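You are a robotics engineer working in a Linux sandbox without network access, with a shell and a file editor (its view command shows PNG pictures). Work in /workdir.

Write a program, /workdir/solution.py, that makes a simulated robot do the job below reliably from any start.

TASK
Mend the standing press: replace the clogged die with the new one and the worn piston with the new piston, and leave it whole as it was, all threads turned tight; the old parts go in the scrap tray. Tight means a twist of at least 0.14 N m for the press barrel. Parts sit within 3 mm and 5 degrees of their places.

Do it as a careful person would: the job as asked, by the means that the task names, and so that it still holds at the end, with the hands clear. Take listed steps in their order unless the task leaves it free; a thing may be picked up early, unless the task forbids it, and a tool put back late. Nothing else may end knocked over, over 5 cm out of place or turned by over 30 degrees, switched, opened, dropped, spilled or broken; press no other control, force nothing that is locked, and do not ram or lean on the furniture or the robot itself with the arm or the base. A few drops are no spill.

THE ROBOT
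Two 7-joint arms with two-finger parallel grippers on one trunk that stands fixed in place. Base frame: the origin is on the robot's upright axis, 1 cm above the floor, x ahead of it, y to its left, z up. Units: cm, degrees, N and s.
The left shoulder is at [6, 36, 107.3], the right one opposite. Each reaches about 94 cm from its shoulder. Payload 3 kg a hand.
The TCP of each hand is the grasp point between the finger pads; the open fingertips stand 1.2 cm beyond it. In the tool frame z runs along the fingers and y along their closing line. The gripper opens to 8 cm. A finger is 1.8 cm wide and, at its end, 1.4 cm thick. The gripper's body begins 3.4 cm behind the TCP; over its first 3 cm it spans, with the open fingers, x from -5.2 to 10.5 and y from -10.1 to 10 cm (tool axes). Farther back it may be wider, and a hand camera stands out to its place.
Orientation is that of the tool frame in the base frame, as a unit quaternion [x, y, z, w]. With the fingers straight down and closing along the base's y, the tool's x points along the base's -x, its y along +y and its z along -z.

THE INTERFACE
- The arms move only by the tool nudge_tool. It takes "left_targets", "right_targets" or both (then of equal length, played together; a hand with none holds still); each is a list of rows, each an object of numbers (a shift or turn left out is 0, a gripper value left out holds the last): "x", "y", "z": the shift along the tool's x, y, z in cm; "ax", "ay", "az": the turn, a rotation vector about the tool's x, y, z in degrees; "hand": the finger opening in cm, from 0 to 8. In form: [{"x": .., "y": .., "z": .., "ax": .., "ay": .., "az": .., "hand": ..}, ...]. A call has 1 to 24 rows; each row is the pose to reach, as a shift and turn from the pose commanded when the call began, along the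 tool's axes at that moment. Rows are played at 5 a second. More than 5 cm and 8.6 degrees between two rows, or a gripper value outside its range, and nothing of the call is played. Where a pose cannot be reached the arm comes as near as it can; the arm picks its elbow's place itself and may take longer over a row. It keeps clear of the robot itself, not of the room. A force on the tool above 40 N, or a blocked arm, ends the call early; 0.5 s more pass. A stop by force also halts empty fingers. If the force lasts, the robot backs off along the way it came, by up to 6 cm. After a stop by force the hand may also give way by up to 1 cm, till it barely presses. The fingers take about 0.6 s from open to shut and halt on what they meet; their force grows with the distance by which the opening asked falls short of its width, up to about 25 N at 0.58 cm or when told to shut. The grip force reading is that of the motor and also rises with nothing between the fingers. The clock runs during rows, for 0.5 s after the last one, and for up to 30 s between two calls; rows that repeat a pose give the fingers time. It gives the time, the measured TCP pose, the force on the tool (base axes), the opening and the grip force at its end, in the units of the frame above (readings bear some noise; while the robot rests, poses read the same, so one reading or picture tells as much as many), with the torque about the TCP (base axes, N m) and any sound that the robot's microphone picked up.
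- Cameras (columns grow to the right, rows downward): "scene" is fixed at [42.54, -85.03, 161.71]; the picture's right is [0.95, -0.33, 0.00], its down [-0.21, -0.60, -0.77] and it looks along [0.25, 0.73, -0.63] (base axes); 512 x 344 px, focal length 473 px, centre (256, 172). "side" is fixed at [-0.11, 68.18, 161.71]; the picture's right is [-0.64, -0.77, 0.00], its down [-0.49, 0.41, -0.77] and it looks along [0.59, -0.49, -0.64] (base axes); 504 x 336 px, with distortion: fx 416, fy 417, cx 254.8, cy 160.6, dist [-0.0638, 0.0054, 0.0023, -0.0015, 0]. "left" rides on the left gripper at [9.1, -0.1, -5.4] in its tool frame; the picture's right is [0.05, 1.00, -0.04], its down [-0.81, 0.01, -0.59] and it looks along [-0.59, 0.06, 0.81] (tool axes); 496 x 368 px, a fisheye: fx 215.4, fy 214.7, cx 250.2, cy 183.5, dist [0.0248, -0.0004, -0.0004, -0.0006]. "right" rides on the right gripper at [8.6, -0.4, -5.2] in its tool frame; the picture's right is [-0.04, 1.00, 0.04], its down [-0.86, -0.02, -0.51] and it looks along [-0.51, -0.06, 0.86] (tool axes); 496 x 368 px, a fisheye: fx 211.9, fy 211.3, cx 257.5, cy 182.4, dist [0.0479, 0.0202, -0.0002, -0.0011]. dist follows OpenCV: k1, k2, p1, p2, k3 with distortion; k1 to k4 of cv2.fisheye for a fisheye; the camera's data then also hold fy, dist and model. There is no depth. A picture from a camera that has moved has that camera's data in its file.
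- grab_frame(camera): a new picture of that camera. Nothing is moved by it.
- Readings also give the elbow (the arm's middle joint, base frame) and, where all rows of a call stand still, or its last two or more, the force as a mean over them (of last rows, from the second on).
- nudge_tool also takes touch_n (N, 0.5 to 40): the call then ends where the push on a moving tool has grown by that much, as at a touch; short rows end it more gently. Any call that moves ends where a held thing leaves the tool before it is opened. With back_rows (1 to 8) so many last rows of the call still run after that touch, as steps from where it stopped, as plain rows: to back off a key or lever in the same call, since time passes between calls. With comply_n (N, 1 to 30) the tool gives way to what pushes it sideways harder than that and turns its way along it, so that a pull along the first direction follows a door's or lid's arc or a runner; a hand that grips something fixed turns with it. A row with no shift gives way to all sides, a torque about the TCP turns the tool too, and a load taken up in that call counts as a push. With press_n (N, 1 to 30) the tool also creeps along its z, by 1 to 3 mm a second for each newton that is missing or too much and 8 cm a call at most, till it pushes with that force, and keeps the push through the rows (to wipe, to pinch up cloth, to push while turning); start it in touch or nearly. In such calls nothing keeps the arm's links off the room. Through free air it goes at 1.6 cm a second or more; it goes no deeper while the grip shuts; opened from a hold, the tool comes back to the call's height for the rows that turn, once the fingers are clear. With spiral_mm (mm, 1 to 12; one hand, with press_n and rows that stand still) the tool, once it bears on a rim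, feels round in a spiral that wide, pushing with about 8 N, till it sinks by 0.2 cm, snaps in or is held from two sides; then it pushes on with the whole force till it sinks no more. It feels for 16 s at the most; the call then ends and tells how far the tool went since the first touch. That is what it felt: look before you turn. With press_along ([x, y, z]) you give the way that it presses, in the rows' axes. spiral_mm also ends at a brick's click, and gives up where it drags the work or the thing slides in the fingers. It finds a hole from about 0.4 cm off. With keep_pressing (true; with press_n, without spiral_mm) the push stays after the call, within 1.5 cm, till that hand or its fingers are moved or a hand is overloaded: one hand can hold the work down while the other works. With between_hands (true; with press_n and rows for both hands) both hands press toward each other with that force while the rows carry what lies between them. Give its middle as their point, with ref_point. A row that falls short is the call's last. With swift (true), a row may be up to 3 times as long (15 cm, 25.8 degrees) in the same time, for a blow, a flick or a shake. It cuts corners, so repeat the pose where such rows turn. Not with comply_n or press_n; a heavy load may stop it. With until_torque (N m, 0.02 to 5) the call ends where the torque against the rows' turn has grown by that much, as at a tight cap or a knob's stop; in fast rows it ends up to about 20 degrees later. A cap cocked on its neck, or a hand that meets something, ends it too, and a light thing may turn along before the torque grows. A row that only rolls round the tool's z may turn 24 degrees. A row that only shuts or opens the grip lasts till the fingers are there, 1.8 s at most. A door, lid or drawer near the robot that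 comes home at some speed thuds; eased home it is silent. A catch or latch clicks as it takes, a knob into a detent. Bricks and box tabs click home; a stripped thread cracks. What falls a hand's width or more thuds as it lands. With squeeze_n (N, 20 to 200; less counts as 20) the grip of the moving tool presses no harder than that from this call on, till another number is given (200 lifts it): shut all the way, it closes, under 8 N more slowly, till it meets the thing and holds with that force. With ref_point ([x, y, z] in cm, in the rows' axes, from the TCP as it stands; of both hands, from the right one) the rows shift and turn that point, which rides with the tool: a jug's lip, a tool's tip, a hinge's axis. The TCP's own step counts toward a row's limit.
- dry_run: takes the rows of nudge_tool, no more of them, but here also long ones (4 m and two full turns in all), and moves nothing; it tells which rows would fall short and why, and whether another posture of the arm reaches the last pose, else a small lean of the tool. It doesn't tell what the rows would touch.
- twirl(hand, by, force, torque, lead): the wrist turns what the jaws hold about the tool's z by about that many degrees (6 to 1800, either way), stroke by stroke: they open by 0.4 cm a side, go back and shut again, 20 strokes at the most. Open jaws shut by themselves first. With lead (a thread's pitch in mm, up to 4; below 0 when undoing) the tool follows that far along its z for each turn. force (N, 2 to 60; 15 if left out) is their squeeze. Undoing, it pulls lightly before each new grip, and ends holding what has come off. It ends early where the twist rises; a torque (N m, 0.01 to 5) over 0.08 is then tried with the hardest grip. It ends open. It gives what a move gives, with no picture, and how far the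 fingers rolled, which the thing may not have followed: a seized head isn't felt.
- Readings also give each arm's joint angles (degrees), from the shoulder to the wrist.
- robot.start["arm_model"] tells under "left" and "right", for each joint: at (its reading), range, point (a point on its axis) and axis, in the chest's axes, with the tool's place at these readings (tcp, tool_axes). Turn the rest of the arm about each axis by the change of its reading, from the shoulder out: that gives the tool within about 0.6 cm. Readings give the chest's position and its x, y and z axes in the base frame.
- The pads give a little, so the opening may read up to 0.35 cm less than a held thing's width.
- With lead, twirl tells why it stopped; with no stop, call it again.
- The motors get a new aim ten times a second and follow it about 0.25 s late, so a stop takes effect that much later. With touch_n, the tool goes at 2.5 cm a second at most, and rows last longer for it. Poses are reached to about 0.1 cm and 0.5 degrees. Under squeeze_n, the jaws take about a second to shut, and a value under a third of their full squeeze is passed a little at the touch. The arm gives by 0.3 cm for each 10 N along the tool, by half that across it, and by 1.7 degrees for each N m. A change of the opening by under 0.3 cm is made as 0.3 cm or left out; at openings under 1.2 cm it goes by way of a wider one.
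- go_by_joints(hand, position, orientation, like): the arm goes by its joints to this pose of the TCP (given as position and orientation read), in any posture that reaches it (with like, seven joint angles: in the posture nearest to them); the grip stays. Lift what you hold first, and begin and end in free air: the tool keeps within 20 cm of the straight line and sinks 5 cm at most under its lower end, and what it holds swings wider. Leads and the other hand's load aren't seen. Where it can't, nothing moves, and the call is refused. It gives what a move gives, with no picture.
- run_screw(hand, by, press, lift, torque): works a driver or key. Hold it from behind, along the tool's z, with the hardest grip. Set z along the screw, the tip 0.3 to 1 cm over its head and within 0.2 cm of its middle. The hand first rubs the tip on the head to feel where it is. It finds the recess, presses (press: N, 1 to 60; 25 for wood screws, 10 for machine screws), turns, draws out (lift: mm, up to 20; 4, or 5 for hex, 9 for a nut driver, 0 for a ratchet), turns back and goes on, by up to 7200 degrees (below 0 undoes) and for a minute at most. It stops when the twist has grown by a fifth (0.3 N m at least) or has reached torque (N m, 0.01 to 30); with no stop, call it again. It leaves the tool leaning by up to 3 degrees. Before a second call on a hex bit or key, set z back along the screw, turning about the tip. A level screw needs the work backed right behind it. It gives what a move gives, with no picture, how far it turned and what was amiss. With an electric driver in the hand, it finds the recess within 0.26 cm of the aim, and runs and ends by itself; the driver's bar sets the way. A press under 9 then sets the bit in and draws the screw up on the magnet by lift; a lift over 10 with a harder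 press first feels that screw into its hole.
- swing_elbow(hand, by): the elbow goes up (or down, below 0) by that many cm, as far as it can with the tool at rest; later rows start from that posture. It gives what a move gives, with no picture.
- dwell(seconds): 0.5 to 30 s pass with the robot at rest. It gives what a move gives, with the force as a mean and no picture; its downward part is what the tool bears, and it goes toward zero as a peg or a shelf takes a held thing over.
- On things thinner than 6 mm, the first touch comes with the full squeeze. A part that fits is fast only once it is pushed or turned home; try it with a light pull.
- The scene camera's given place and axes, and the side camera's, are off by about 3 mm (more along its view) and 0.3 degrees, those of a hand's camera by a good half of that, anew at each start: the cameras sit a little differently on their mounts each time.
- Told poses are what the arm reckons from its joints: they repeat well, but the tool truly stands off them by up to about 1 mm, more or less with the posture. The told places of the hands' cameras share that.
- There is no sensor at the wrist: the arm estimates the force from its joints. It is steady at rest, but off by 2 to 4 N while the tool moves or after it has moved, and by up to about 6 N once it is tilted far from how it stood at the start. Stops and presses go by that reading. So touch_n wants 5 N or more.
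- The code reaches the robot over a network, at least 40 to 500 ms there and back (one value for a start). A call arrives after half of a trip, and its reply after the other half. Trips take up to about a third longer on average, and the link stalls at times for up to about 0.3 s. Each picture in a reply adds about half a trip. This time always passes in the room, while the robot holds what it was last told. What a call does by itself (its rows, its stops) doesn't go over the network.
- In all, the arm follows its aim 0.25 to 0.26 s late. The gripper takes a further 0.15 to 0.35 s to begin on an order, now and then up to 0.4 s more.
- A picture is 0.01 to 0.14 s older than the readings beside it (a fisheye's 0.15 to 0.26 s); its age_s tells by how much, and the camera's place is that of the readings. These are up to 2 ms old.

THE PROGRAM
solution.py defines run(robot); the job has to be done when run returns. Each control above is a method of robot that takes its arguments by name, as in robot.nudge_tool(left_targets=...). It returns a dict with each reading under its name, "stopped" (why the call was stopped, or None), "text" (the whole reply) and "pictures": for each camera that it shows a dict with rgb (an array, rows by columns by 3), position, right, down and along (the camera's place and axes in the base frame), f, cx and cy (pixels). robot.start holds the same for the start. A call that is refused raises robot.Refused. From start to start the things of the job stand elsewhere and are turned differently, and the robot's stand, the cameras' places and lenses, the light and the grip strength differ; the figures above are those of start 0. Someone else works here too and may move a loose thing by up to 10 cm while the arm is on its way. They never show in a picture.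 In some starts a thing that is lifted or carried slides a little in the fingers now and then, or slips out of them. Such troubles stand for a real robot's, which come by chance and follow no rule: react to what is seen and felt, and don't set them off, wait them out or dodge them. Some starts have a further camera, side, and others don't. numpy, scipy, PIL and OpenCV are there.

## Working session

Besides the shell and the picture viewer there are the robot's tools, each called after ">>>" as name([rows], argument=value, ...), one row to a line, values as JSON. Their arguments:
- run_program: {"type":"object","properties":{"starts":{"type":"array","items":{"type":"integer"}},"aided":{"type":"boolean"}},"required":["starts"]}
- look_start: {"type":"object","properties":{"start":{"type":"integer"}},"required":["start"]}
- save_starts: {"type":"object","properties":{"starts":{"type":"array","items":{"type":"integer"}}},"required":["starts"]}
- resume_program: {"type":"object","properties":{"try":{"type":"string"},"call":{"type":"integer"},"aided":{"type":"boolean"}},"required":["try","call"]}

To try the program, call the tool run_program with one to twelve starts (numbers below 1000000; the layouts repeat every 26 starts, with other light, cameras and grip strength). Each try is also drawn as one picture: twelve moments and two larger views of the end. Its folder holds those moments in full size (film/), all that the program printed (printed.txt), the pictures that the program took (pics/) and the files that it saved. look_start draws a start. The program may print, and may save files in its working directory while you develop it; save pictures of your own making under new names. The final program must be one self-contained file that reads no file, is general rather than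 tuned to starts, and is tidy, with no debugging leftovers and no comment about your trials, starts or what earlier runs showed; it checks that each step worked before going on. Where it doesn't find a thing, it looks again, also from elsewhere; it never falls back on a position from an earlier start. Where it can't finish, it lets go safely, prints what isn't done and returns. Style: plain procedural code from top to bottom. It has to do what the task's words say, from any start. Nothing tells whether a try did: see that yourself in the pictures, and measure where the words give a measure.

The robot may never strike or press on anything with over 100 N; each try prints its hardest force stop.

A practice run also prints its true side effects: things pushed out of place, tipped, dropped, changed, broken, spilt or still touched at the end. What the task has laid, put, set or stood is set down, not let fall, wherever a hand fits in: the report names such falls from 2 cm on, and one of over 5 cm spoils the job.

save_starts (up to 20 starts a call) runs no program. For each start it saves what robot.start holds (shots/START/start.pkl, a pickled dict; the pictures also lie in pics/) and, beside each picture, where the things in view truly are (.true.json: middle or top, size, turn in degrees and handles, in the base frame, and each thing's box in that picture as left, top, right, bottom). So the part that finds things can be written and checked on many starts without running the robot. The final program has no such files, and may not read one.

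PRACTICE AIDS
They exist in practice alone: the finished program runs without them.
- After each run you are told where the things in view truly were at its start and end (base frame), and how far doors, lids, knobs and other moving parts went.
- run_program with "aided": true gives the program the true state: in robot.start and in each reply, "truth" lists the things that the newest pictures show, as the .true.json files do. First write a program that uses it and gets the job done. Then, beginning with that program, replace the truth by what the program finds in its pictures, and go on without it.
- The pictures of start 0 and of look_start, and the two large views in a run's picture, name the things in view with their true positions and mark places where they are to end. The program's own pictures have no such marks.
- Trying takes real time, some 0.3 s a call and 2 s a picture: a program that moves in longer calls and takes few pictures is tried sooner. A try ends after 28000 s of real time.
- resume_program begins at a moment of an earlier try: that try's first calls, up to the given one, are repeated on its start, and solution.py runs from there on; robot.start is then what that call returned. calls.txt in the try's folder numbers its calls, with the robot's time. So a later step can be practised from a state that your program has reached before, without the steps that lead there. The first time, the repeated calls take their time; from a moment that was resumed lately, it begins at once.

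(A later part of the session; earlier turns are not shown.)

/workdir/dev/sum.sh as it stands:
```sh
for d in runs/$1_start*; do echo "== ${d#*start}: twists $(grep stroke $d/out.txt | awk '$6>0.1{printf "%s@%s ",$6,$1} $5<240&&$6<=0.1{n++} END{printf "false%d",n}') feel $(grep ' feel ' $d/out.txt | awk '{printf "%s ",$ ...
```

>>> run_program(starts=[238,243,244,245,246,247,248,251,254,256,262,264])

```text
start 238: the program ran to its end; ended at 1026 s after 601 calls; force stops 0; side effects: none; picture: runs/026_start238/film.png
truly, at the start (base frame, cm): press stand middle [67.3, 14.2, 81.0], turned -96.0 degrees; new die middle [86.9, 29.4, 74.2], turned 13.0 degrees; new piston middle [87.4, 18.5, 74.8], turned 72.0 degrees; press bar middle [67.3, 14.2, 87.3], turned -96.0 degrees; press barrel middle [67.3, 14.2, 81.4], turned 151.0 degrees; worn piston middle [67.3, 14.2, 83.2], turned -96.0 degrees; scrap tray top [77.8, -21.1, 73.9], turned -99.0 degrees; metal ring mould middle [77.5, -2.5, 74.4], turned -109.0 degrees; scrap tray middle [77.8, -21.1, 74.9], turned -99.0 degrees; metal ring mould middle [81.8, -35.7, 74.4], turned 170.0 degrees; square tray middle [62.7, -43.0, 74.9], turned -100.0 degrees
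truly, at the end (base frame, cm): press stand middle [67.3, 14.3, 81.0], turned -96.0 degrees; new die middle [67.4, 14.3, 79.1], turned -3.0 degrees; new piston middle [67.3, 14.2, 83.2], turned -28.0 degrees; press bar middle [67.3, 14.3, 87.3], turned 84.0 degrees; press barrel middle [67.3, 14.3, 81.3], turned -135.0 degrees; clogged die middle [80.7, -21.0, 74.6], turned -150.0 degrees; worn piston middle [74.7, -16.9, 77.3], turned -110.0 degrees; scrap tray top [77.8, -21.1, 73.9], turned -99.0 degrees; square tray middle [62.7, -43.0, 74.9], turned -100.0 degrees
The press is mended. | 602 calls 1260 s

start 243: the program ran to its end; ended at 963 s after 569 calls; force stops 0; side effects: none; picture: runs/026_start243/film.png
truly, at the start (base frame, cm): press stand middle [66.5, -0.9, 81.5], turned -107.0 degrees; new die middle [76.3, 25.4, 74.0], turned 68.0 degrees; new piston middle [86.1, 24.4, 78.3], turned 81.0 degrees; press bar middle [66.5, -0.9, 88.4], turned -107.0 degrees; press barrel middle [66.5, -0.9, 81.8], turned -107.0 degrees; worn piston middle [66.5, -0.9, 83.9], turned -107.0 degrees; scrap tray top [67.6, -26.0, 73.6], turned -103.0 degrees; scrap tray middle [67.6, -26.0, 74.5], turned -103.0 degrees; folded red t-shirt middle [82.7, 41.4, 76.3], turned -102.0 degrees; spares block middle [81.4, 20.4, 74.7], turned -111.0 degrees; metal ring mould middle [81.2, -35.7, 74.2], turned 152.0 degrees; square tray middle [60.2, -47.7, 74.5], turned -110.0 degrees; folded white t-shirt middle [82.5, 41.8, 74.2], turned -104.0 degrees
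truly, at the end (base frame, cm): press stand middle [66.5, -0.9, 81.5], turned -107.0 degrees; new die middle [66.5, -0.8, 79.3], turned 61.0 degrees; new piston middle [66.6, -0.9, 83.9], turned 73.0 degrees; press bar middle [66.5, -0.9, 88.4], turned -107.0 degrees; press barrel middle [66.5, -0.9, 81.8], turned 21.0 degrees; clogged die middle [70.7, -26.5, 74.3], turned -149.0 degrees; worn piston middle [64.7, -22.7, 77.4], turned -120.0 degrees; scrap tray top [67.6, -26.0, 73.6], turned -103.0 degrees; square tray middle [60.2, -47.7, 74.5], turned -110.0 degrees; scrap tray middle [67.6, -26.0, 74.5], turned -103.0 degrees
The press is mended. | 570 calls 1226 s

start 244: the program ran to its end; ended at 1380 s after 656 calls; force stops 0; side effects: none; picture: runs/026_start244/film.png
truly, at the start (base frame, cm): press stand middle [69.0, 19.7, 81.2], turned -85.0 degrees; new die middle [69.1, 41.0, 75.2], turned -151.0 degrees; new piston middle [78.9, 45.4, 74.6], turned 95.0 degrees; press bar middle [69.0, 19.7, 87.9], turned -85.0 degrees; press barrel middle [69.0, 19.7, 81.5], turned -85.0 degrees; worn piston middle [69.0, 19.7, 83.5], turned -85.0 degrees; scrap tray top [80.3, -2.3, 73.6], turned -67.0 degrees; spares block middle [70.3, 43.5, 74.6], turned -85.0 degrees
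truly, at the end (base frame, cm): press stand middle [68.9, 19.7, 81.2], turned -85.0 degrees; new die middle [68.9, 19.8, 79.1], turned -106.0 degrees; new piston middle [68.9, 19.7, 83.5], turned 51.0 degrees; press bar middle [68.9, 19.7, 87.9], turned -85.0 degrees; press barrel middle [68.9, 19.7, 81.5], turned -69.0 degrees; clogged die middle [78.1, -2.0, 74.3], turned -49.0 degrees; worn piston middle [83.0, 1.7, 77.2], turned -60.0 degrees; scrap tray top [80.3, -2.3, 73.6], turned -67.0 degrees; folded red t-shirt middle [61.6, 63.9, 76.3], turned -75.0 degrees; folded white t-shirt middle [61.2, 64.2, 74.2], turned -77.0 degrees; spares block middle [70.3, 43.5, 74.6], turned -85.0 degrees
The press is mended. | 657 calls 1645 s

start 245: the program ran to its end; ended at 938 s after 573 calls; force stops 0; side effects: none; picture: runs/026_start245/film.png
truly, at the start (base frame, cm): press stand middle [71.3, 9.1, 81.4], turned -83.0 degrees; new die middle [78.9, 29.8, 75.2], turned 17.0 degrees; new piston middle [70.5, 36.8, 78.2], turned 48.0 degrees; press bar middle [71.3, 9.1, 88.1], turned -83.0 degrees; press barrel middle [71.3, 9.1, 81.7], turned -83.0 degrees; worn piston middle [71.3, 9.1, 83.7], turned -83.0 degrees; scrap tray top [88.2, -7.0, 73.6], turned -78.0 degrees; spares block middle [74.4, 34.9, 74.7], turned -80.0 degrees; folded red t-shirt middle [69.4, 56.4, 76.3], turned -80.0 degrees; folded white t-shirt middle [69.1, 56.7, 74.2], turned -83.0 degrees
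truly, at the end (base frame, cm): press stand middle [71.3, 9.1, 81.4], turned -83.0 degrees; new die middle [71.3, 9.2, 79.2], turned -16.0 degrees; new piston middle [71.3, 9.1, 83.7], turned 35.0 degrees; press bar middle [71.3, 9.1, 88.1], turned -83.0 degrees; press barrel middle [71.3, 9.1, 81.6], turned 52.0 degrees; clogged die middle [84.9, -7.5, 74.3], turned -119.0 degrees; worn piston middle [88.7, -10.2, 77.3], turned -110.0 degrees; scrap tray top [88.2, -6.9, 73.6], turned -78.0 degrees; folded red t-shirt middle [69.4, 56.4, 76.3], turned -80.0 degrees; folded white t-shirt middle [69.1, 56.7, 74.2], turned -83.0 degrees; spares block middle [74.4, 34.9, 74.7], turned -80.0 degrees
The press is mended. | 574 calls 1187 s

start 246: the program ran to its end; ended at 942 s after 575 calls; force stops 0; side effects: none; picture: runs/026_start246/film.png
truly, at the start (base frame, cm): press stand middle [63.5, 0.9, 81.2], turned -90.0 degrees; new die middle [66.1, 18.5, 73.9], turned 27.0 degrees; new piston middle [74.9, 29.2, 78.1], turned -160.0 degrees; press bar middle [63.5, 0.9, 87.9], turned -90.0 degrees; press barrel middle [63.5, 0.9, 81.5], turned -90.0 degrees; worn piston middle [63.5, 0.9, 83.5], turned -90.0 degrees; scrap tray top [73.1, -23.0, 73.5], turned -93.0 degrees; scrap tray middle [73.1, -23.0, 74.6], turned -93.0 degrees; metal ring mould middle [74.9, -1.3, 74.1], turned -95.0 degrees; folded red t-shirt middle [66.7, 46.6, 76.2], turned -85.0 degrees; spares block middle [72.2, 26.7, 74.6], turned -78.0 degrees; square tray middle [70.4, -45.8, 74.5], turned -83.0 degrees; folded white t-shirt middle [66.4, 47.0, 74.2], turned -87.0 degrees; metal ring mould middle [88.0, -36.2, 74.1], turned 169.0 degrees
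truly, at the end (base frame, cm): press stand middle [63.4, 1.0, 81.2], turned -90.0 degrees; new die middle [63.5, 1.0, 79.1], turned 86.0 degrees; new piston middle [63.4, 1.0, 83.5], turned 166.0 degrees; press bar middle [63.5, 1.0, 87.9], turned -91.0 degrees; press barrel middle [63.4, 1.0, 81.5], turned -69.0 degrees; clogged die middle [73.2, -19.7, 74.3], turned -61.0 degrees; worn piston middle [75.7, -25.4, 77.2], turned -130.0 degrees; scrap tray top [73.1, -23.0, 73.5], turned -93.0 degrees; folded red t-shirt middle [66.7, 46.6, 76.2], turned -85.0 degrees; folded white t-shirt middle [66.4, 47.0, 74.2], turned -87.0 degrees; square tray middle [70.4, -45.8, 74.5], turned -83.0 degrees
The press is mended. | 576 calls 1193 s

start 247: the program ran to its end; ended at 892 s after 518 calls; force stops 0; side effects: none; picture: runs/026_start247/film.png
truly, at the start (base frame, cm): press stand middle [63.7, 13.2, 81.9], turned -83.0 degrees; new die middle [81.6, 19.7, 74.6], turned 10.0 degrees; new piston middle [77.3, 24.1, 78.7], turned -74.0 degrees; press bar middle [63.7, 13.2, 88.6], turned -83.0 degrees; press barrel middle [63.7, 13.2, 82.2], turned -83.0 degrees; worn piston middle [63.7, 13.2, 84.2], turned -83.0 degrees; scrap tray top [74.9, -21.0, 74.2], turned -88.0 degrees; scrap tray middle [74.9, -21.0, 75.1], turned -88.0 degrees; metal ring mould middle [78.7, -0.1, 74.8], turned -97.0 degrees; folded red t-shirt middle [71.9, 48.1, 76.9], turned -86.0 degrees; spares block middle [75.7, 24.8, 75.3], turned -109.0 degrees; folded white t-shirt middle [71.6, 48.4, 74.8], turned -89.0 degrees; square tray middle [72.9, -44.9, 75.2], turned -82.0 degrees
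truly, at the end (base frame, cm): press stand middle [63.8, 13.3, 81.9], turned -83.0 degrees; new die middle [63.8, 13.3, 79.8], turned -23.0 degrees; new piston middle [63.8, 13.3, 84.2], turned -88.0 degrees; press bar middle [63.8, 13.2, 88.6], turned 97.0 degrees; press barrel middle [63.8, 13.3, 82.2], turned -28.0 degrees; clogged die middle [75.2, -24.3, 74.9], turned 120.0 degrees; worn piston middle [72.1, -17.8, 77.9], turned -100.0 degrees; scrap tray top [74.9, -21.0, 74.2], turned -88.0 degrees; folded red t-shirt middle [71.9, 48.1, 76.9], turned -86.0 degrees; folded white t-shirt middle [71.6, 48.4, 74.8], turned -89.0 degrees; square tray middle [72.9, -44.9, 75.2], turned -82.0 degrees
The press is mended. | 519 calls 1136 s

start 248: the program ran to its end; ended at 901 s after 521 calls; force stops 0; side effects: none; picture: runs/026_start248/film.png
truly, at the start (base frame, cm): press stand middle [62.9, 12.1, 82.3], turned -72.0 degrees; new die middle [71.2, 35.1, 76.7], turned -31.0 degrees; new piston middle [62.7, 32.1, 78.2], turned 150.0 degrees; press bar middle [62.9, 12.1, 88.5], turned -72.0 degrees; press barrel middle [62.9, 12.1, 82.6], turned -72.0 degrees; worn piston middle [62.9, 12.1, 84.4], turned -72.0 degrees; scrap tray top [80.5, -8.3, 75.2], turned -62.0 degrees; spares block middle [67.5, 37.9, 76.2], turned -69.0 degrees; folded red t-shirt middle [58.3, 56.2, 77.9], turned -76.0 degrees; folded white t-shirt middle [57.9, 56.5, 75.9], turned -78.0 degrees
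truly, at the end (base frame, cm): press stand middle [63.0, 12.3, 82.3], turned -72.0 degrees; new die middle [63.0, 12.3, 80.4], turned -44.0 degrees; new piston middle [63.0, 12.3, 84.4], turned 157.0 degrees; press bar middle [63.0, 12.3, 88.5], turned -72.0 degrees; press barrel middle [63.0, 12.3, 82.6], turned -22.0 degrees; clogged die middle [79.9, -11.0, 75.9], turned 170.0 degrees; worn piston middle [76.0, -7.8, 78.6], turned -91.0 degrees; scrap tray top [80.5, -8.3, 75.2], turned -62.0 degrees; folded red t-shirt middle [58.3, 56.2, 77.9], turned -76.0 degrees; folded white t-shirt middle [57.9, 56.5, 75.9], turned -78.0 degrees; spares block middle [67.5, 37.9, 76.2], turned -69.0 degrees
The press is mended. | 522 calls 1112 s

start 251: the program ran to its end; ended at 1270 s after 710 calls; force stops 0; side effects: none; picture: runs/026_start251/film.png
truly, at the start (base frame, cm): press stand middle [71.1, 15.9, 82.0], turned -74.0 degrees; new die middle [73.0, 40.2, 75.9], turned -33.0 degrees; new piston middle [81.9, 30.1, 75.3], turned -163.0 degrees; press bar middle [71.1, 15.9, 88.7], turned -74.0 degrees; press barrel middle [71.1, 15.9, 82.3], turned -74.0 degrees; worn piston middle [71.1, 15.9, 84.3], turned -74.0 degrees; scrap tray top [82.3, -5.4, 74.2], turned -72.0 degrees; spares block middle [74.8, 40.9, 75.3], turned -71.0 degrees; folded red t-shirt middle [67.2, 59.8, 77.0], turned -76.0 degrees; folded white t-shirt middle [66.8, 60.1, 74.9], turned -79.0 degrees
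truly, at the end (base frame, cm): press stand middle [71.1, 15.9, 82.0], turned -74.0 degrees; new die middle [71.1, 15.9, 79.9], turned -157.0 degrees; new piston middle [71.2, 15.8, 84.3], turned 102.0 degrees; press bar middle [71.2, 15.9, 88.7], turned -74.0 degrees; press barrel middle [71.1, 15.9, 82.3], turned 109.0 degrees; clogged die middle [78.0, -6.7, 75.0], turned -69.0 degrees; worn piston middle [80.9, -2.0, 77.9], turned -70.0 degrees; scrap tray top [82.3, -5.4, 74.2], turned -72.0 degrees; folded red t-shirt middle [67.2, 59.8, 77.0], turned -76.0 degrees; folded white t-shirt middle [66.8, 60.1, 74.9], turned -79.0 degrees; spares block middle [74.8, 40.9, 75.3], turned -71.0 degrees
The press is mended. | 711 calls 1722 s

start 254: the program ran to its end; ended at 1175 s after 708 calls; force stops 0; side effects: none; picture: runs/026_start254/film.png
truly, at the start (base frame, cm): press stand middle [73.1, 12.0, 81.2], turned -73.0 degrees; new die middle [72.0, 39.6, 74.5], turned -131.0 degrees; new piston middle [77.9, 33.9, 74.5], turned 87.0 degrees; press bar middle [73.1, 12.0, 87.9], turned -73.0 degrees; press barrel middle [73.1, 12.0, 81.5], turned -73.0 degrees; worn piston middle [73.1, 12.0, 83.5], turned -73.0 degrees; scrap tray top [74.6, -12.2, 73.5], turned -90.0 degrees; spares block middle [67.6, 35.4, 74.6], turned -74.0 degrees; scrap tray middle [74.6, -12.2, 74.4], turned -90.0 degrees; folded red t-shirt middle [61.0, 56.1, 76.2], turned -78.0 degrees; folded white t-shirt middle [60.6, 56.4, 74.2], turned -80.0 degrees; metal ring mould middle [74.8, 9.5, 74.2], turned -88.0 degrees
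truly, at the end (base frame, cm): press stand middle [73.4, 12.1, 81.2], turned -73.0 degrees; new die middle [73.3, 12.0, 79.1], turned 120.0 degrees; new piston middle [73.4, 12.0, 83.5], turned -11.0 degrees; press bar middle [73.4, 12.1, 87.9], turned -73.0 degrees; press barrel middle [73.4, 12.1, 81.5], turned 40.0 degrees; clogged die middle [75.0, -13.8, 74.2], turned -111.0 degrees; worn piston middle [72.1, -9.8, 77.2], turned -100.0 degrees; scrap tray top [74.7, -12.2, 73.5], turned -90.0 degrees; folded red t-shirt middle [61.0, 56.1, 76.2], turned -78.0 degrees; folded white t-shirt middle [60.6, 56.4, 74.2], turned -80.0 degrees; spares block middle [67.6, 35.4, 74.6], turned -74.0 degrees
The press is mended. | 709 calls 1465 s

start 256: the program ran to its end; ended at 1206 s after 694 calls; force stops 0; side effects: none; picture: runs/026_start256/film.png
truly, at the start (base frame, cm): press stand middle [68.5, -7.5, 81.1], turned -91.0 degrees; new die middle [83.9, 20.7, 75.2], turned 136.0 degrees; new piston middle [72.8, 14.1, 74.6], turned 119.0 degrees; press bar middle [68.5, -7.5, 87.5], turned -91.0 degrees; press barrel middle [68.5, -7.5, 81.4], turned -91.0 degrees; worn piston middle [68.5, -7.5, 83.3], turned -91.0 degrees; scrap tray top [82.4, -26.6, 73.7], turned -97.0 degrees; folded red t-shirt middle [78.9, 38.6, 76.4], turned -91.0 degrees; spares block middle [81.5, 16.7, 74.7], turned -73.0 degrees; folded white t-shirt middle [78.6, 38.9, 74.3], turned -94.0 degrees
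truly, at the end (base frame, cm): press stand middle [68.6, -7.5, 81.1], turned -91.0 degrees; new die middle [68.6, -7.4, 79.0], turned 56.0 degrees; new piston middle [68.6, -7.4, 83.3], turned 17.0 degrees; press bar middle [68.7, -7.5, 87.5], turned -92.0 degrees; press barrel middle [68.6, -7.5, 81.4], turned -112.0 degrees; clogged die middle [81.7, -29.3, 74.4], turned 117.0 degrees; worn piston middle [79.6, -23.4, 77.2], turned -120.0 degrees; scrap tray top [82.4, -26.6, 73.7], turned -97.0 degrees; square tray middle [71.8, -53.4, 74.7], turned -95.0 degrees
The press is mended. | 695 calls 1483 s

start 262: the program ran to its end; ended at 1414 s after 721 calls; force stops 0; side effects: none; picture: runs/026_start262/film.png
truly, at the start (base frame, cm): press stand middle [62.3, 14.1, 81.8], turned -68.0 degrees; new die middle [65.5, 36.5, 76.0], turned 169.0 degrees; new piston middle [76.2, 41.7, 75.5], turned 92.0 degrees; press bar middle [62.3, 14.1, 88.1], turned -68.0 degrees; press barrel middle [62.3, 14.1, 82.1], turned -68.0 degrees; worn piston middle [62.3, 14.1, 83.9], turned -68.0 degrees; scrap tray top [82.2, -4.7, 74.5], turned -92.0 degrees; spares block middle [68.5, 35.2, 75.5], turned -90.0 degrees; folded red t-shirt middle [61.5, 59.8, 77.2], turned -77.0 degrees; folded white t-shirt middle [61.1, 60.1, 75.1], turned -79.0 degrees; metal ring mould middle [76.1, 13.5, 75.1], turned -87.0 degrees
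truly, at the end (base frame, cm): press stand middle [62.4, 14.2, 81.8], turned -68.0 degrees; new die middle [62.5, 14.2, 79.8], turned 87.0 degrees; new piston middle [62.5, 14.2, 83.9], turned 5.0 degrees; press bar middle [62.4, 14.2, 88.1], turned -68.0 degrees; press barrel middle [62.4, 14.2, 82.0], turned 56.0 degrees; clogged die middle [79.2, -4.3, 75.2], turned 53.0 degrees; worn piston middle [83.9, -7.8, 78.0], turned -101.0 degrees; scrap tray top [82.2, -4.7, 74.5], turned -92.0 degrees; folded red t-shirt middle [61.5, 59.8, 77.2], turned -77.0 degrees; folded white t-shirt middle [61.1, 60.1, 75.1], turned -79.0 degrees; spares block middle [68.5, 35.2, 75.5], turned -90.0 degrees
The press is mended. | 722 calls 1628 s

start 264: the program ran to its end; ended at 1285 s after 738 calls; force stops 0; side effects: none; picture: runs/026_start264/film.png
truly, at the start (base frame, cm): press stand middle [67.3, 14.2, 81.0], turned -96.0 degrees; new die middle [86.9, 29.4, 74.2], turned 13.0 degrees; new piston middle [87.4, 18.5, 74.8], turned 72.0 degrees; press bar middle [67.3, 14.2, 87.3], turned -96.0 degrees; press barrel middle [67.3, 14.2, 81.4], turned 151.0 degrees; worn piston middle [67.3, 14.2, 83.2], turned -96.0 degrees; scrap tray top [77.8, -21.1, 73.9], turned -99.0 degrees; metal ring mould middle [77.5, -2.5, 74.4], turned -109.0 degrees; scrap tray middle [77.8, -21.1, 74.9], turned -99.0 degrees
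truly, at the end (base frame, cm): press stand middle [67.4, 14.4, 81.0], turned -97.0 degrees; new die middle [67.4, 14.4, 79.1], turned 108.0 degrees; new piston middle [67.4, 14.4, 83.2], turned -28.0 degrees; press bar middle [67.4, 14.4, 87.3], turned 83.0 degrees; press barrel middle [67.4, 14.4, 81.3], turned -130.0 degrees; clogged die middle [80.8, -21.1, 74.6], turned -150.0 degrees; worn piston middle [74.8, -16.7, 77.3], turned -110.0 degrees; scrap tray top [77.8, -21.1, 73.9], turned -99.0 degrees; square tray middle [62.7, -43.0, 74.9], turned -100.0 degrees
The press is mended. | 739 calls 1532 s
```

```bash
cd /workdir && sh dev/sum.sh 026 2>&1 | cut -c1-260 | head -120
```

```text
== 238: twists 0.25@448 false0 feel -0.25 0.01 -0.00 0.02 0.03  pecks 3 2 3 3 bumps 
== 243: twists 0.31@455 false0 feel -0.10 -0.01 0.01 0.04 0.02  pecks 3 2 3 3 bumps 
== 244: twists 0.21@457 0.17@468 0.16@481 0.18@490 0.15@500 0.19@510 false3 feel 0.31 0.02 0.01 0.02 0.02  pecks 3 2 3 3 bumps 
== 245: twists 0.24@476 false0 feel -0.15 -0.03 -0.01 0.01 0.00  pecks 3 2 3 3 bumps 
== 246: twists 0.23@486 false0 feel -0.07 -0.01 -0.04 -0.01 0.00  pecks 3 2 3 3 bumps 
   118 scrap worn piston: lifting the worn piston was stopped ( the held thing left the tool; the commanded pose
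== 247: twists 0.25@425 false0 feel -0.17 0.01 0.00 -0.00 0.02  pecks 3 2 3 3 bumps 
== 248: twists 0.27@428 false0 feel -0.10 -0.01 0.02 0.02 0.01  pecks 3 2 3 3 bumps 
== 251: twists 0.29@495 false1 feel 0.24 -0.03 -0.03 0.00 -0.01  pecks 3 2 3 3 bumps 
   522 install new piston: not seen in place: bar
== 254: twists 0.22@547 0.24@557 false0 feel 0.41 -0.04 -0.03 -0.03 0.02  pecks 3 2 3 3 bumps 
   324 install new die: the hand met something on its way to the new die
== 256: twists 0.27@489 false2 feel -0.14 -0.02 -0.02 -0.02 0.05  pecks 5 3 4 3 bumps 
   533 install new piston: the right hand stopped on its way (the arm fell short)
   539 install new piston: the right hand stopped on its way (the arm fell short)
== 262: twists 0.18@559 0.34@580 false2 feel 0.11 0.00 -0.00 -0.00 0.03  pecks 7 2 3 3 bumps 
   237 unscrew barrel: lifting the barrel was stopped ( the held thing left the tool; the commanded pose is now 
== 264: twists 0.17@536 0.12@547 0.18@557 0.16@569 0.27@580 false4 feel -0.37 0.00 -0.01 -0.01 0.02  pecks 3 3 3 3 bumps 
   241 unscrew barrel: lifting the barrel was stopped ( the held thing left the tool; the commanded pose is now 
   326 install new die: not seen in place: new die
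```

```bash
cd /workdir && cat src/b_vision.py src/c_fit.py
```

```text
# ---------------------------------------------------------------- shapes of the things

def box(x, y, z):
    spans = np.array([s if np.ndim(s) else (-s, s) for s in (x, y, z)], float)
    return "box", spans.mean(1), (spans[:, 1] - spans[:, 0]) / 2


def cylinder(radius, z, x=0.0, kind="cylinder"):
    return kind, np.array([x, 0.0, sum(z) / 2]), np.array([radius, radius, (z[1] - z[0]) / 2])


def hole(radius, z, x=0.0):
    return cylinder(radius, (z, z), x, "hole")


# Proportions of a press whose bar is 27 long; the true size is measured.
ROD_X, ROD_TOP, NECK_TOP = 11.5, 15.4, 5.45
SHAPES = {
    "stand": [box(13.5, 3.0, (3.0, 4.6)), box((-13, -10), 4.5, (0, 3.0)),
              box((10, 13), 4.5, (0, 3.0)), cylinder(1.84, (4.6, NECK_TOP)),
              cylinder(0.39, (4.6, ROD_TOP), -ROD_X), cylinder(0.39, (4.6, ROD_TOP), ROD_X)],
    "bar": [box(13.5, 1.5, 0.7), *(hole(0.49, z, x) for z in (-0.7, 0.7) for x in (-ROD_X, ROD_X))],
    "barrel": [cylinder(2.22, (-3.4, -1.2)), cylinder(1.53, (-1.2, 3.4)), hole(1.3, 3.4)],
    "piston": [cylinder(1.19, (-3.5, 2.15)), cylinder(1.5, (2.15, 3.5))],
    "die": [cylinder(1.5, (-0.7, 0.7))],
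    "block": [box(7.0, 4.0, (0, 1.2)), cylinder(1.88, (1.2, 2.8), 3.5), hole(1.27, 2.8, 3.5)],
}
BEVEL = {"die": 0.045, "barrel": 0.02}


def thing(shape, point, axes=np.eye(3)):
    return dict(solids=SHAPES[shape], shape=shape, point=np.array(point, float), axes=axes, scale=cell.scale)


def to_base(item, points):
    return item["point"] + (np.asarray(points) * item["scale"]) @ item["axes"].T


def to_own(item, points):
    return (points - item["point"]) @ item["axes"] / item["scale"]


def hand_solids(width):
    """The fingers and the front of the gripper's body, in tool axes."""
    solids = [box(2.2, 10.1, (-10.0, -3.4))]
    for side in (-1, 1):
        for inner, outer, z in ((0.0, 1.45, (0.0, FINGERTIP)), (0.0, 2.3, (-1.5, 0.0)), (0.3, 3.2, (-3.4, -1.5))):
            solids.append(box(1.0, sorted((side * (width / 2 + inner), side * (width / 2 + outer))), z))
    return solids


def screened(item, eye, points, skin=0.03):
    """Which points have a solid of the item between them and the eye."""
    start = to_own(item, eye)
    rays = to_own(item, points) - start + 1e-9
    found = np.zeros(len(points), bool)
    for kind, middle, half in item["solids"]:
        if kind == "hole":
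            continue
        origin, half = start - middle, half - skin - BEVEL.get(item["shape"], 0.0)
        planes = np.stack([(-half - origin) / rays, (half - origin) / rays])
        enter, leave = planes.min(0), planes.max(0)
        if kind == "cylinder":
            square = (rays[:, :2] ** 2).sum(1)
            nearest = -(rays[:, :2] @ origin[:2]) / square
            chord = np.sqrt(np.maximum(nearest ** 2 - (origin[:2] @ origin[:2] - half[0] ** 2) / square, 0))
            enter[:, 0], leave[:, 0] = nearest - chord, nearest + chord
        found |= np.maximum(enter.max(1), 0) < np.minimum(leave.min(1), 1)
    return found


def outline(item, eye, spacing):
    """Points and directions along the item's edges as seen from the eye, in its own axes."""
    eye = to_own(item, eye)
    points, directions, segments = [], [], []
    for kind, middle, half in item["solids"]:
        if kind == "box":
            for k in range(3):
                for signs in ((0, 1, 1), (0, 1, -1), (0, -1, 1), (0, -1, -1)):
                    segments.append((middle + half * np.roll(signs, k), half * np.eye(3)[k]))
            continue
        angles = np.linspace(0, 2 * np.pi, max(10, int(12 * half[0] / spacing)), endpoint=False)
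        ring = np.stack([np.cos(angles), np.sin(angles), 0 * angles], 1)
        bevel = BEVEL.get(item["shape"], 0.0) * (kind == "cylinder")
        for end in {bevel - half[2], half[2] - bevel}:
            points.append(middle + (half[0] - bevel) * ring + end * UP)
            directions.append(np.cross(UP, ring))
        spread = np.degrees(np.arccos(min(1.0, half[0] / length((eye - middle)[:2]))))
        if kind == "cylinder" and spread > 20:
            for side in (-1, 1):
                segments.append((middle + half[0] * heading(bearing(eye - middle) + side * spread), half * UP))
    for middle, half in segments:
        count = max(2, int(2 * length(half) / spacing))
        points.append(middle + np.outer((np.arange(count) + 0.5) / count * 2 - 1, half))
        directions.append(np.tile(unit(half), (count, 1)))
    return np.vstack(points), np.vstack(directions)


# ---------------------------------------------------------------- pictures

def camera(view):
    """The place and axes of a view's camera, with the correction found for its bracket."""
    trim = cell.trim[view["hand"]]
    return view["eye"] + view["tool"][1] @ trim[:3], view["axes"] @ turn(trim[3:])


def project(view, points):
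    eye, axes = camera(view)
    local = (points - eye) @ axes
    off_axis = length(local[..., :2]) + 1e-9
    angle = np.minimum(np.arctan2(off_axis, local[..., 2]), 1.5)
    bent = angle * np.polyval(np.r_[view["dist"][::-1], 1.0], angle ** 2)
    return local[..., :2] * (bent / off_axis)[..., None] * view["focal"] + view["centre"]


def sample(image, pixels):
    flat = pixels.reshape(-1, 2).astype(np.float32)
    grid = np.resize(flat, (len(flat) // 1000 + 1, 1000, 2))
    values = cv2.remap(image, grid, None, cv2.INTER_LINEAR).reshape((-1,) + image.shape[2:])
    return values[:len(flat)].reshape(pixels.shape[:-1] + image.shape[2:])


def ramp(values, zero, one):
    return np.clip((values - zero) / (one - zero), 0, 1)


def covered(view, item):
    """The pixels that an item covers."""
    mask = np.zeros(view["rgb"].shape[:2], np.uint8)
    for kind, middle, half in item["solids"]:
        # The lens bends long boxes, so they are drawn piece by piece.
        way = np.eye(3)[half.argmax()]
        count = int(np.ceil(half.max() / 2)) if kind == "box" else 1
        piece = half * (1 - way + way / count)
        for k in range(1 - count, count, 2):
            solid = kind, middle + k * way * piece, piece
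            pixels = project(view, to_base(item, outline(dict(item, solids=[solid]), view["eye"], 0.4)[0]))
            cv2.fillConvexPoly(mask, cv2.convexHull(pixels.round().astype(np.int32)), 1)
    return mask > 0


def make_view(hand, picture):
    """A hand camera's picture with its geometry. The white gripper in it tells the colour cast."""
    point, axes = tool(hand)
    view = dict(hand=hand, tool=(point, axes), eye=np.array(picture["position"], float),
                axes=np.stack([picture[k] for k in ("right", "down", "along")], 1), dist=np.array(picture["dist"]),
                focal=np.array([picture["f"], picture["fy"]]), centre=np.array([picture["cx"], picture["cy"]]),
                rgb=picture["rgb"].astype(np.float32))
    rows, columns = np.indices(view["rgb"].shape[:2])
    lens = np.hypot(columns - picture["cx"], rows - picture["cy"]) < 0.48 * rows.shape[1]
    gripper = dict(point=point, axes=axes, scale=1.0, solids=hand_solids(opening(hand)))
    view["clear"] = ndimage.binary_erosion(lens & ~covered(view, gripper), iterations=3).astype(np.float32)
    body = lens & covered(view, dict(gripper, solids=[box(1.2, 6.0, (-7.0, -3.9))]))
    logs = np.log(cv2.GaussianBlur(view["rgb"], (0, 0), 0.8) + 4)
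    view.update(red=logs[..., 0] - logs[..., 1], blue=logs[..., 2] - logs[..., 1], light=logs.mean(2))
    if body.any() and len(cell.casts[hand]) < 10:
        cell.casts[hand].append([np.median(view["red"][body]), np.median(view["blue"][body])])
    return view


def look(hand):
    """A fresh view, taken once the lagging camera has caught up with the arm."""
    cell.reading = cell.robot.dwell(seconds=0.5)
    return make_view(hand, cell.robot.grab_frame(camera=hand)["pictures"][hand])


def colour_map(view, colour):
    """How well each pixel has one of the colours of the job's things (0 to 1)."""
    cast = np.mean(cell.casts[view["hand"]], 0).tolist()
    red, blue, light = view["red"] - cast[0], view["blue"] - cast[1], view["light"]
    glare = ramp(light, 5.33, 5.43)
    warm, purple = red - blue, red + blue
    table = ramp(warm, -0.17, -0.3) * ramp(blue, -0.2, -0.08) * (1 - glare)
    if colour == "table":
        return table
    if colour == "wood":
        return ramp(red, 0.12, 0.22) * ramp(blue, -0.65, -0.45)
    if colour == "red":
        return ramp(red, 0.2, 0.3) * ramp(purple, 0.08, 0.22)
    if colour == "tan":
        return ramp(warm, 0.02, 0.12) * ramp(red, 0.3, 0.2) * ramp(blue, -0.45, -0.3)
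    if colour == "pink":
        return ramp(purple, 0.08, 0.2) * ramp(blue, -0.06, 0.03) * ramp(red, 0.0, 0.1)
    light = light - np.average(light, weights=table * view["clear"] + 1e-6)
    if colour == "brass":
        brass = ramp(purple, -0.15, -0.35) * ramp(red, -0.3, -0.15)
        return np.maximum(brass, glare * ndimage.maximum_filter(brass, 25))
    if colour == "white":
        return ramp(warm, -0.28, -0.18) * ramp(warm + 0.2 * np.minimum(light, 0.3), 0.24, 0.14) \
            * ramp(np.abs(purple), 0.22, 0.12) * ramp(light, -0.8, -0.4)
    # Tarnished brass, with pale plugs in its holes.
    light = ndimage.grey_opening(light, 5)
    return ramp(warm - 0.1 * light, 0.0, 0.12) * ramp(red, 0.32, 0.22) * ramp(np.abs(purple + 0.22), 0.38, 0.24) \
        * ramp(light, 0.35, 0.12)


# ---------------------------------------------------------------- fitting shapes to edges

OPPONENT = np.array([[0.4, 0.9, 0.45], [0.4, -0.9, 0.45], [0.2, 0.0, -0.9]], np.float32)


def seen_edges(view, items, others, spacing):
    """The items' edge points that a view shows: owner, own place, pixel and normal in the picture."""
    eye = camera(view)[0]
    outlines = [outline(item, eye, spacing) for item in items]
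    owner = np.concatenate([np.full(len(points), k) for k, (points, _) in enumerate(outlines)])
    points = np.vstack([to_base(item, points) for item, (points, _) in zip(items, outlines)])
    ahead = np.vstack([to_base(item, points + 0.01 * ways) for item, (points, ways) in zip(items, outlines)])
    pixels = project(view, points)
    normals = unit(project(view, ahead) - pixels)[:, ::-1] * [1, -1]
    keep = sample(view["clear"], pixels) > 0.9
    for item in [*items, *others]:
        keep[keep] = ~screened(item, eye, points[keep])
    return owner[keep], np.vstack([points for points, _ in outlines])[keep], pixels[keep], normals[keep]


def nearest_edges(view, pixels, normals, reach):
    """How far along each normal the picture's best edge lies, and how distinct it is (0 to 1)."""
    steps = np.arange(-reach - 2, reach + 2.1, 0.5)
    grid = pixels[:, None] + steps[:, None] * normals[:, None]
    along = (normals[:, ::-1] * [1, -1])[:, None]
    colours = sum(sample(view["rgb"], grid + k * along) for k in (-1, 0, 1)) @ OPPONENT / 3
    slope = length(ndimage.gaussian_filter1d(colours, 1.5, axis=1, order=1, mode="nearest"))
    slope *= 2 / (colours[..., 0].mean(1, keepdims=True) + 40)
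    peaks = (slope >= np.roll(slope, 1, 1)) & (slope >= np.roll(slope, -1, 1)) & (np.abs(steps) <= reach)
    best = (np.sqrt(slope) * peaks * np.exp(-0.7 * (steps / reach) ** 2)).argmax(1)
    before, top, after = (slope[np.arange(len(best)), best + k] for k in (-1, 0, 1))
    offsets = steps[best] + np.clip(0.25 * (after - before) / (2 * top - before - after + 1e-9), -0.25, 0.25)
    return offsets, ramp(top, 0.02, 0.09) * peaks.any(1)


def crowded(pixels, normals):
    """Which edge points run so close beside another edge that blur merges the two."""
    gaps = pixels[None] - pixels[:, None]
    across = np.abs((gaps * normals[:, None]).sum(2))
    return ((across > 0.6) & (across < 3.5) & (length(gaps) < 5) & (np.abs(normals @ normals.T) > 0.97)).any(1)


def fit(build, spread, views, others=(), reaches=(5, 3, 2, 2), spacing=0.3, trim_spread=()):
    """Adjust the numbers of build(numbers), a list of items, till their edges lie on the pictures'.

    spread says how far each number may be expected to lie from zero. With trim_spread the place of
    the camera on its bracket is corrected too. Gives the items and the share of edges that match.
    """
    count, hand = len(spread), views[0]["hand"]
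    spread, trim = np.r_[spread, trim_spread], cell.trim[hand]
    numbers, share = np.zeros(len(spread)), 0.0

    def adopt(trial):
        if trim_spread:
            cell.trim[hand] = trim + trial[count:]
        return build(trial[:count])

    def misses(trial):
        items, rows = adopt(trial), []
        for view, owner, own, targets, normals, _ in matches:
            points = np.vstack([to_base(item, own[owner == k]) for k, item in enumerate(items)])
            rows.append(((project(view, points) - targets) * normals).sum(1))
        return np.concatenate(rows)

    for reach in reaches:
        matches = []
        for view in views:
            owner, own, pixels, normals = seen_edges(view, adopt(numbers), others, spacing)
            if len(owner) > 3:
                offsets, weights = nearest_edges(view, pixels, normals, reach)
                weights = np.stack([weights, np.where(crowded(pixels, normals), 0.15, 1.0)], 1)
                matches.append((view, owner, own, pixels + offsets[:, None] * normals, normals, weights))
        if not matches:
            return adopt(numbers), 0.0
        distinct, alone = np.vstack([match[-1] for match in matches]).T
        errors = misses(numbers)
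        slopes = np.stack([(misses(numbers + 1e-3 * step) - errors) / 1e-3 for step in np.diag(spread)], 1)
        change = np.zeros(len(spread))
        for _ in range(4):
            weights = distinct * alone / (1 + ((errors + slopes @ change) / (0.25 * reach)) ** 2) ** 2
            change = -np.linalg.solve(slopes.T @ (slopes * weights[:, None]) + np.eye(len(spread)),
                                      slopes.T @ (weights * errors) + numbers / spread)
        numbers += change * spread
        share = np.average(np.sqrt(distinct) * np.exp(-(errors + slopes @ change) ** 2 / 2), weights=alone)
    return adopt(numbers), share


def shifted(items, shift, rotation=(0.0, 0.0, 0.0), growth=0.0):
    """The items moved, turned and scaled as one body about the first one's origin."""
    pivot, axes = items[0]["point"], turn(rotation)
    return [dict(item, point=pivot + shift + axes @ (item["point"] - pivot) * (1 + growth),
                 axes=axes @ item["axes"], scale=item["scale"] * (1 + growth)) for item in items]
```

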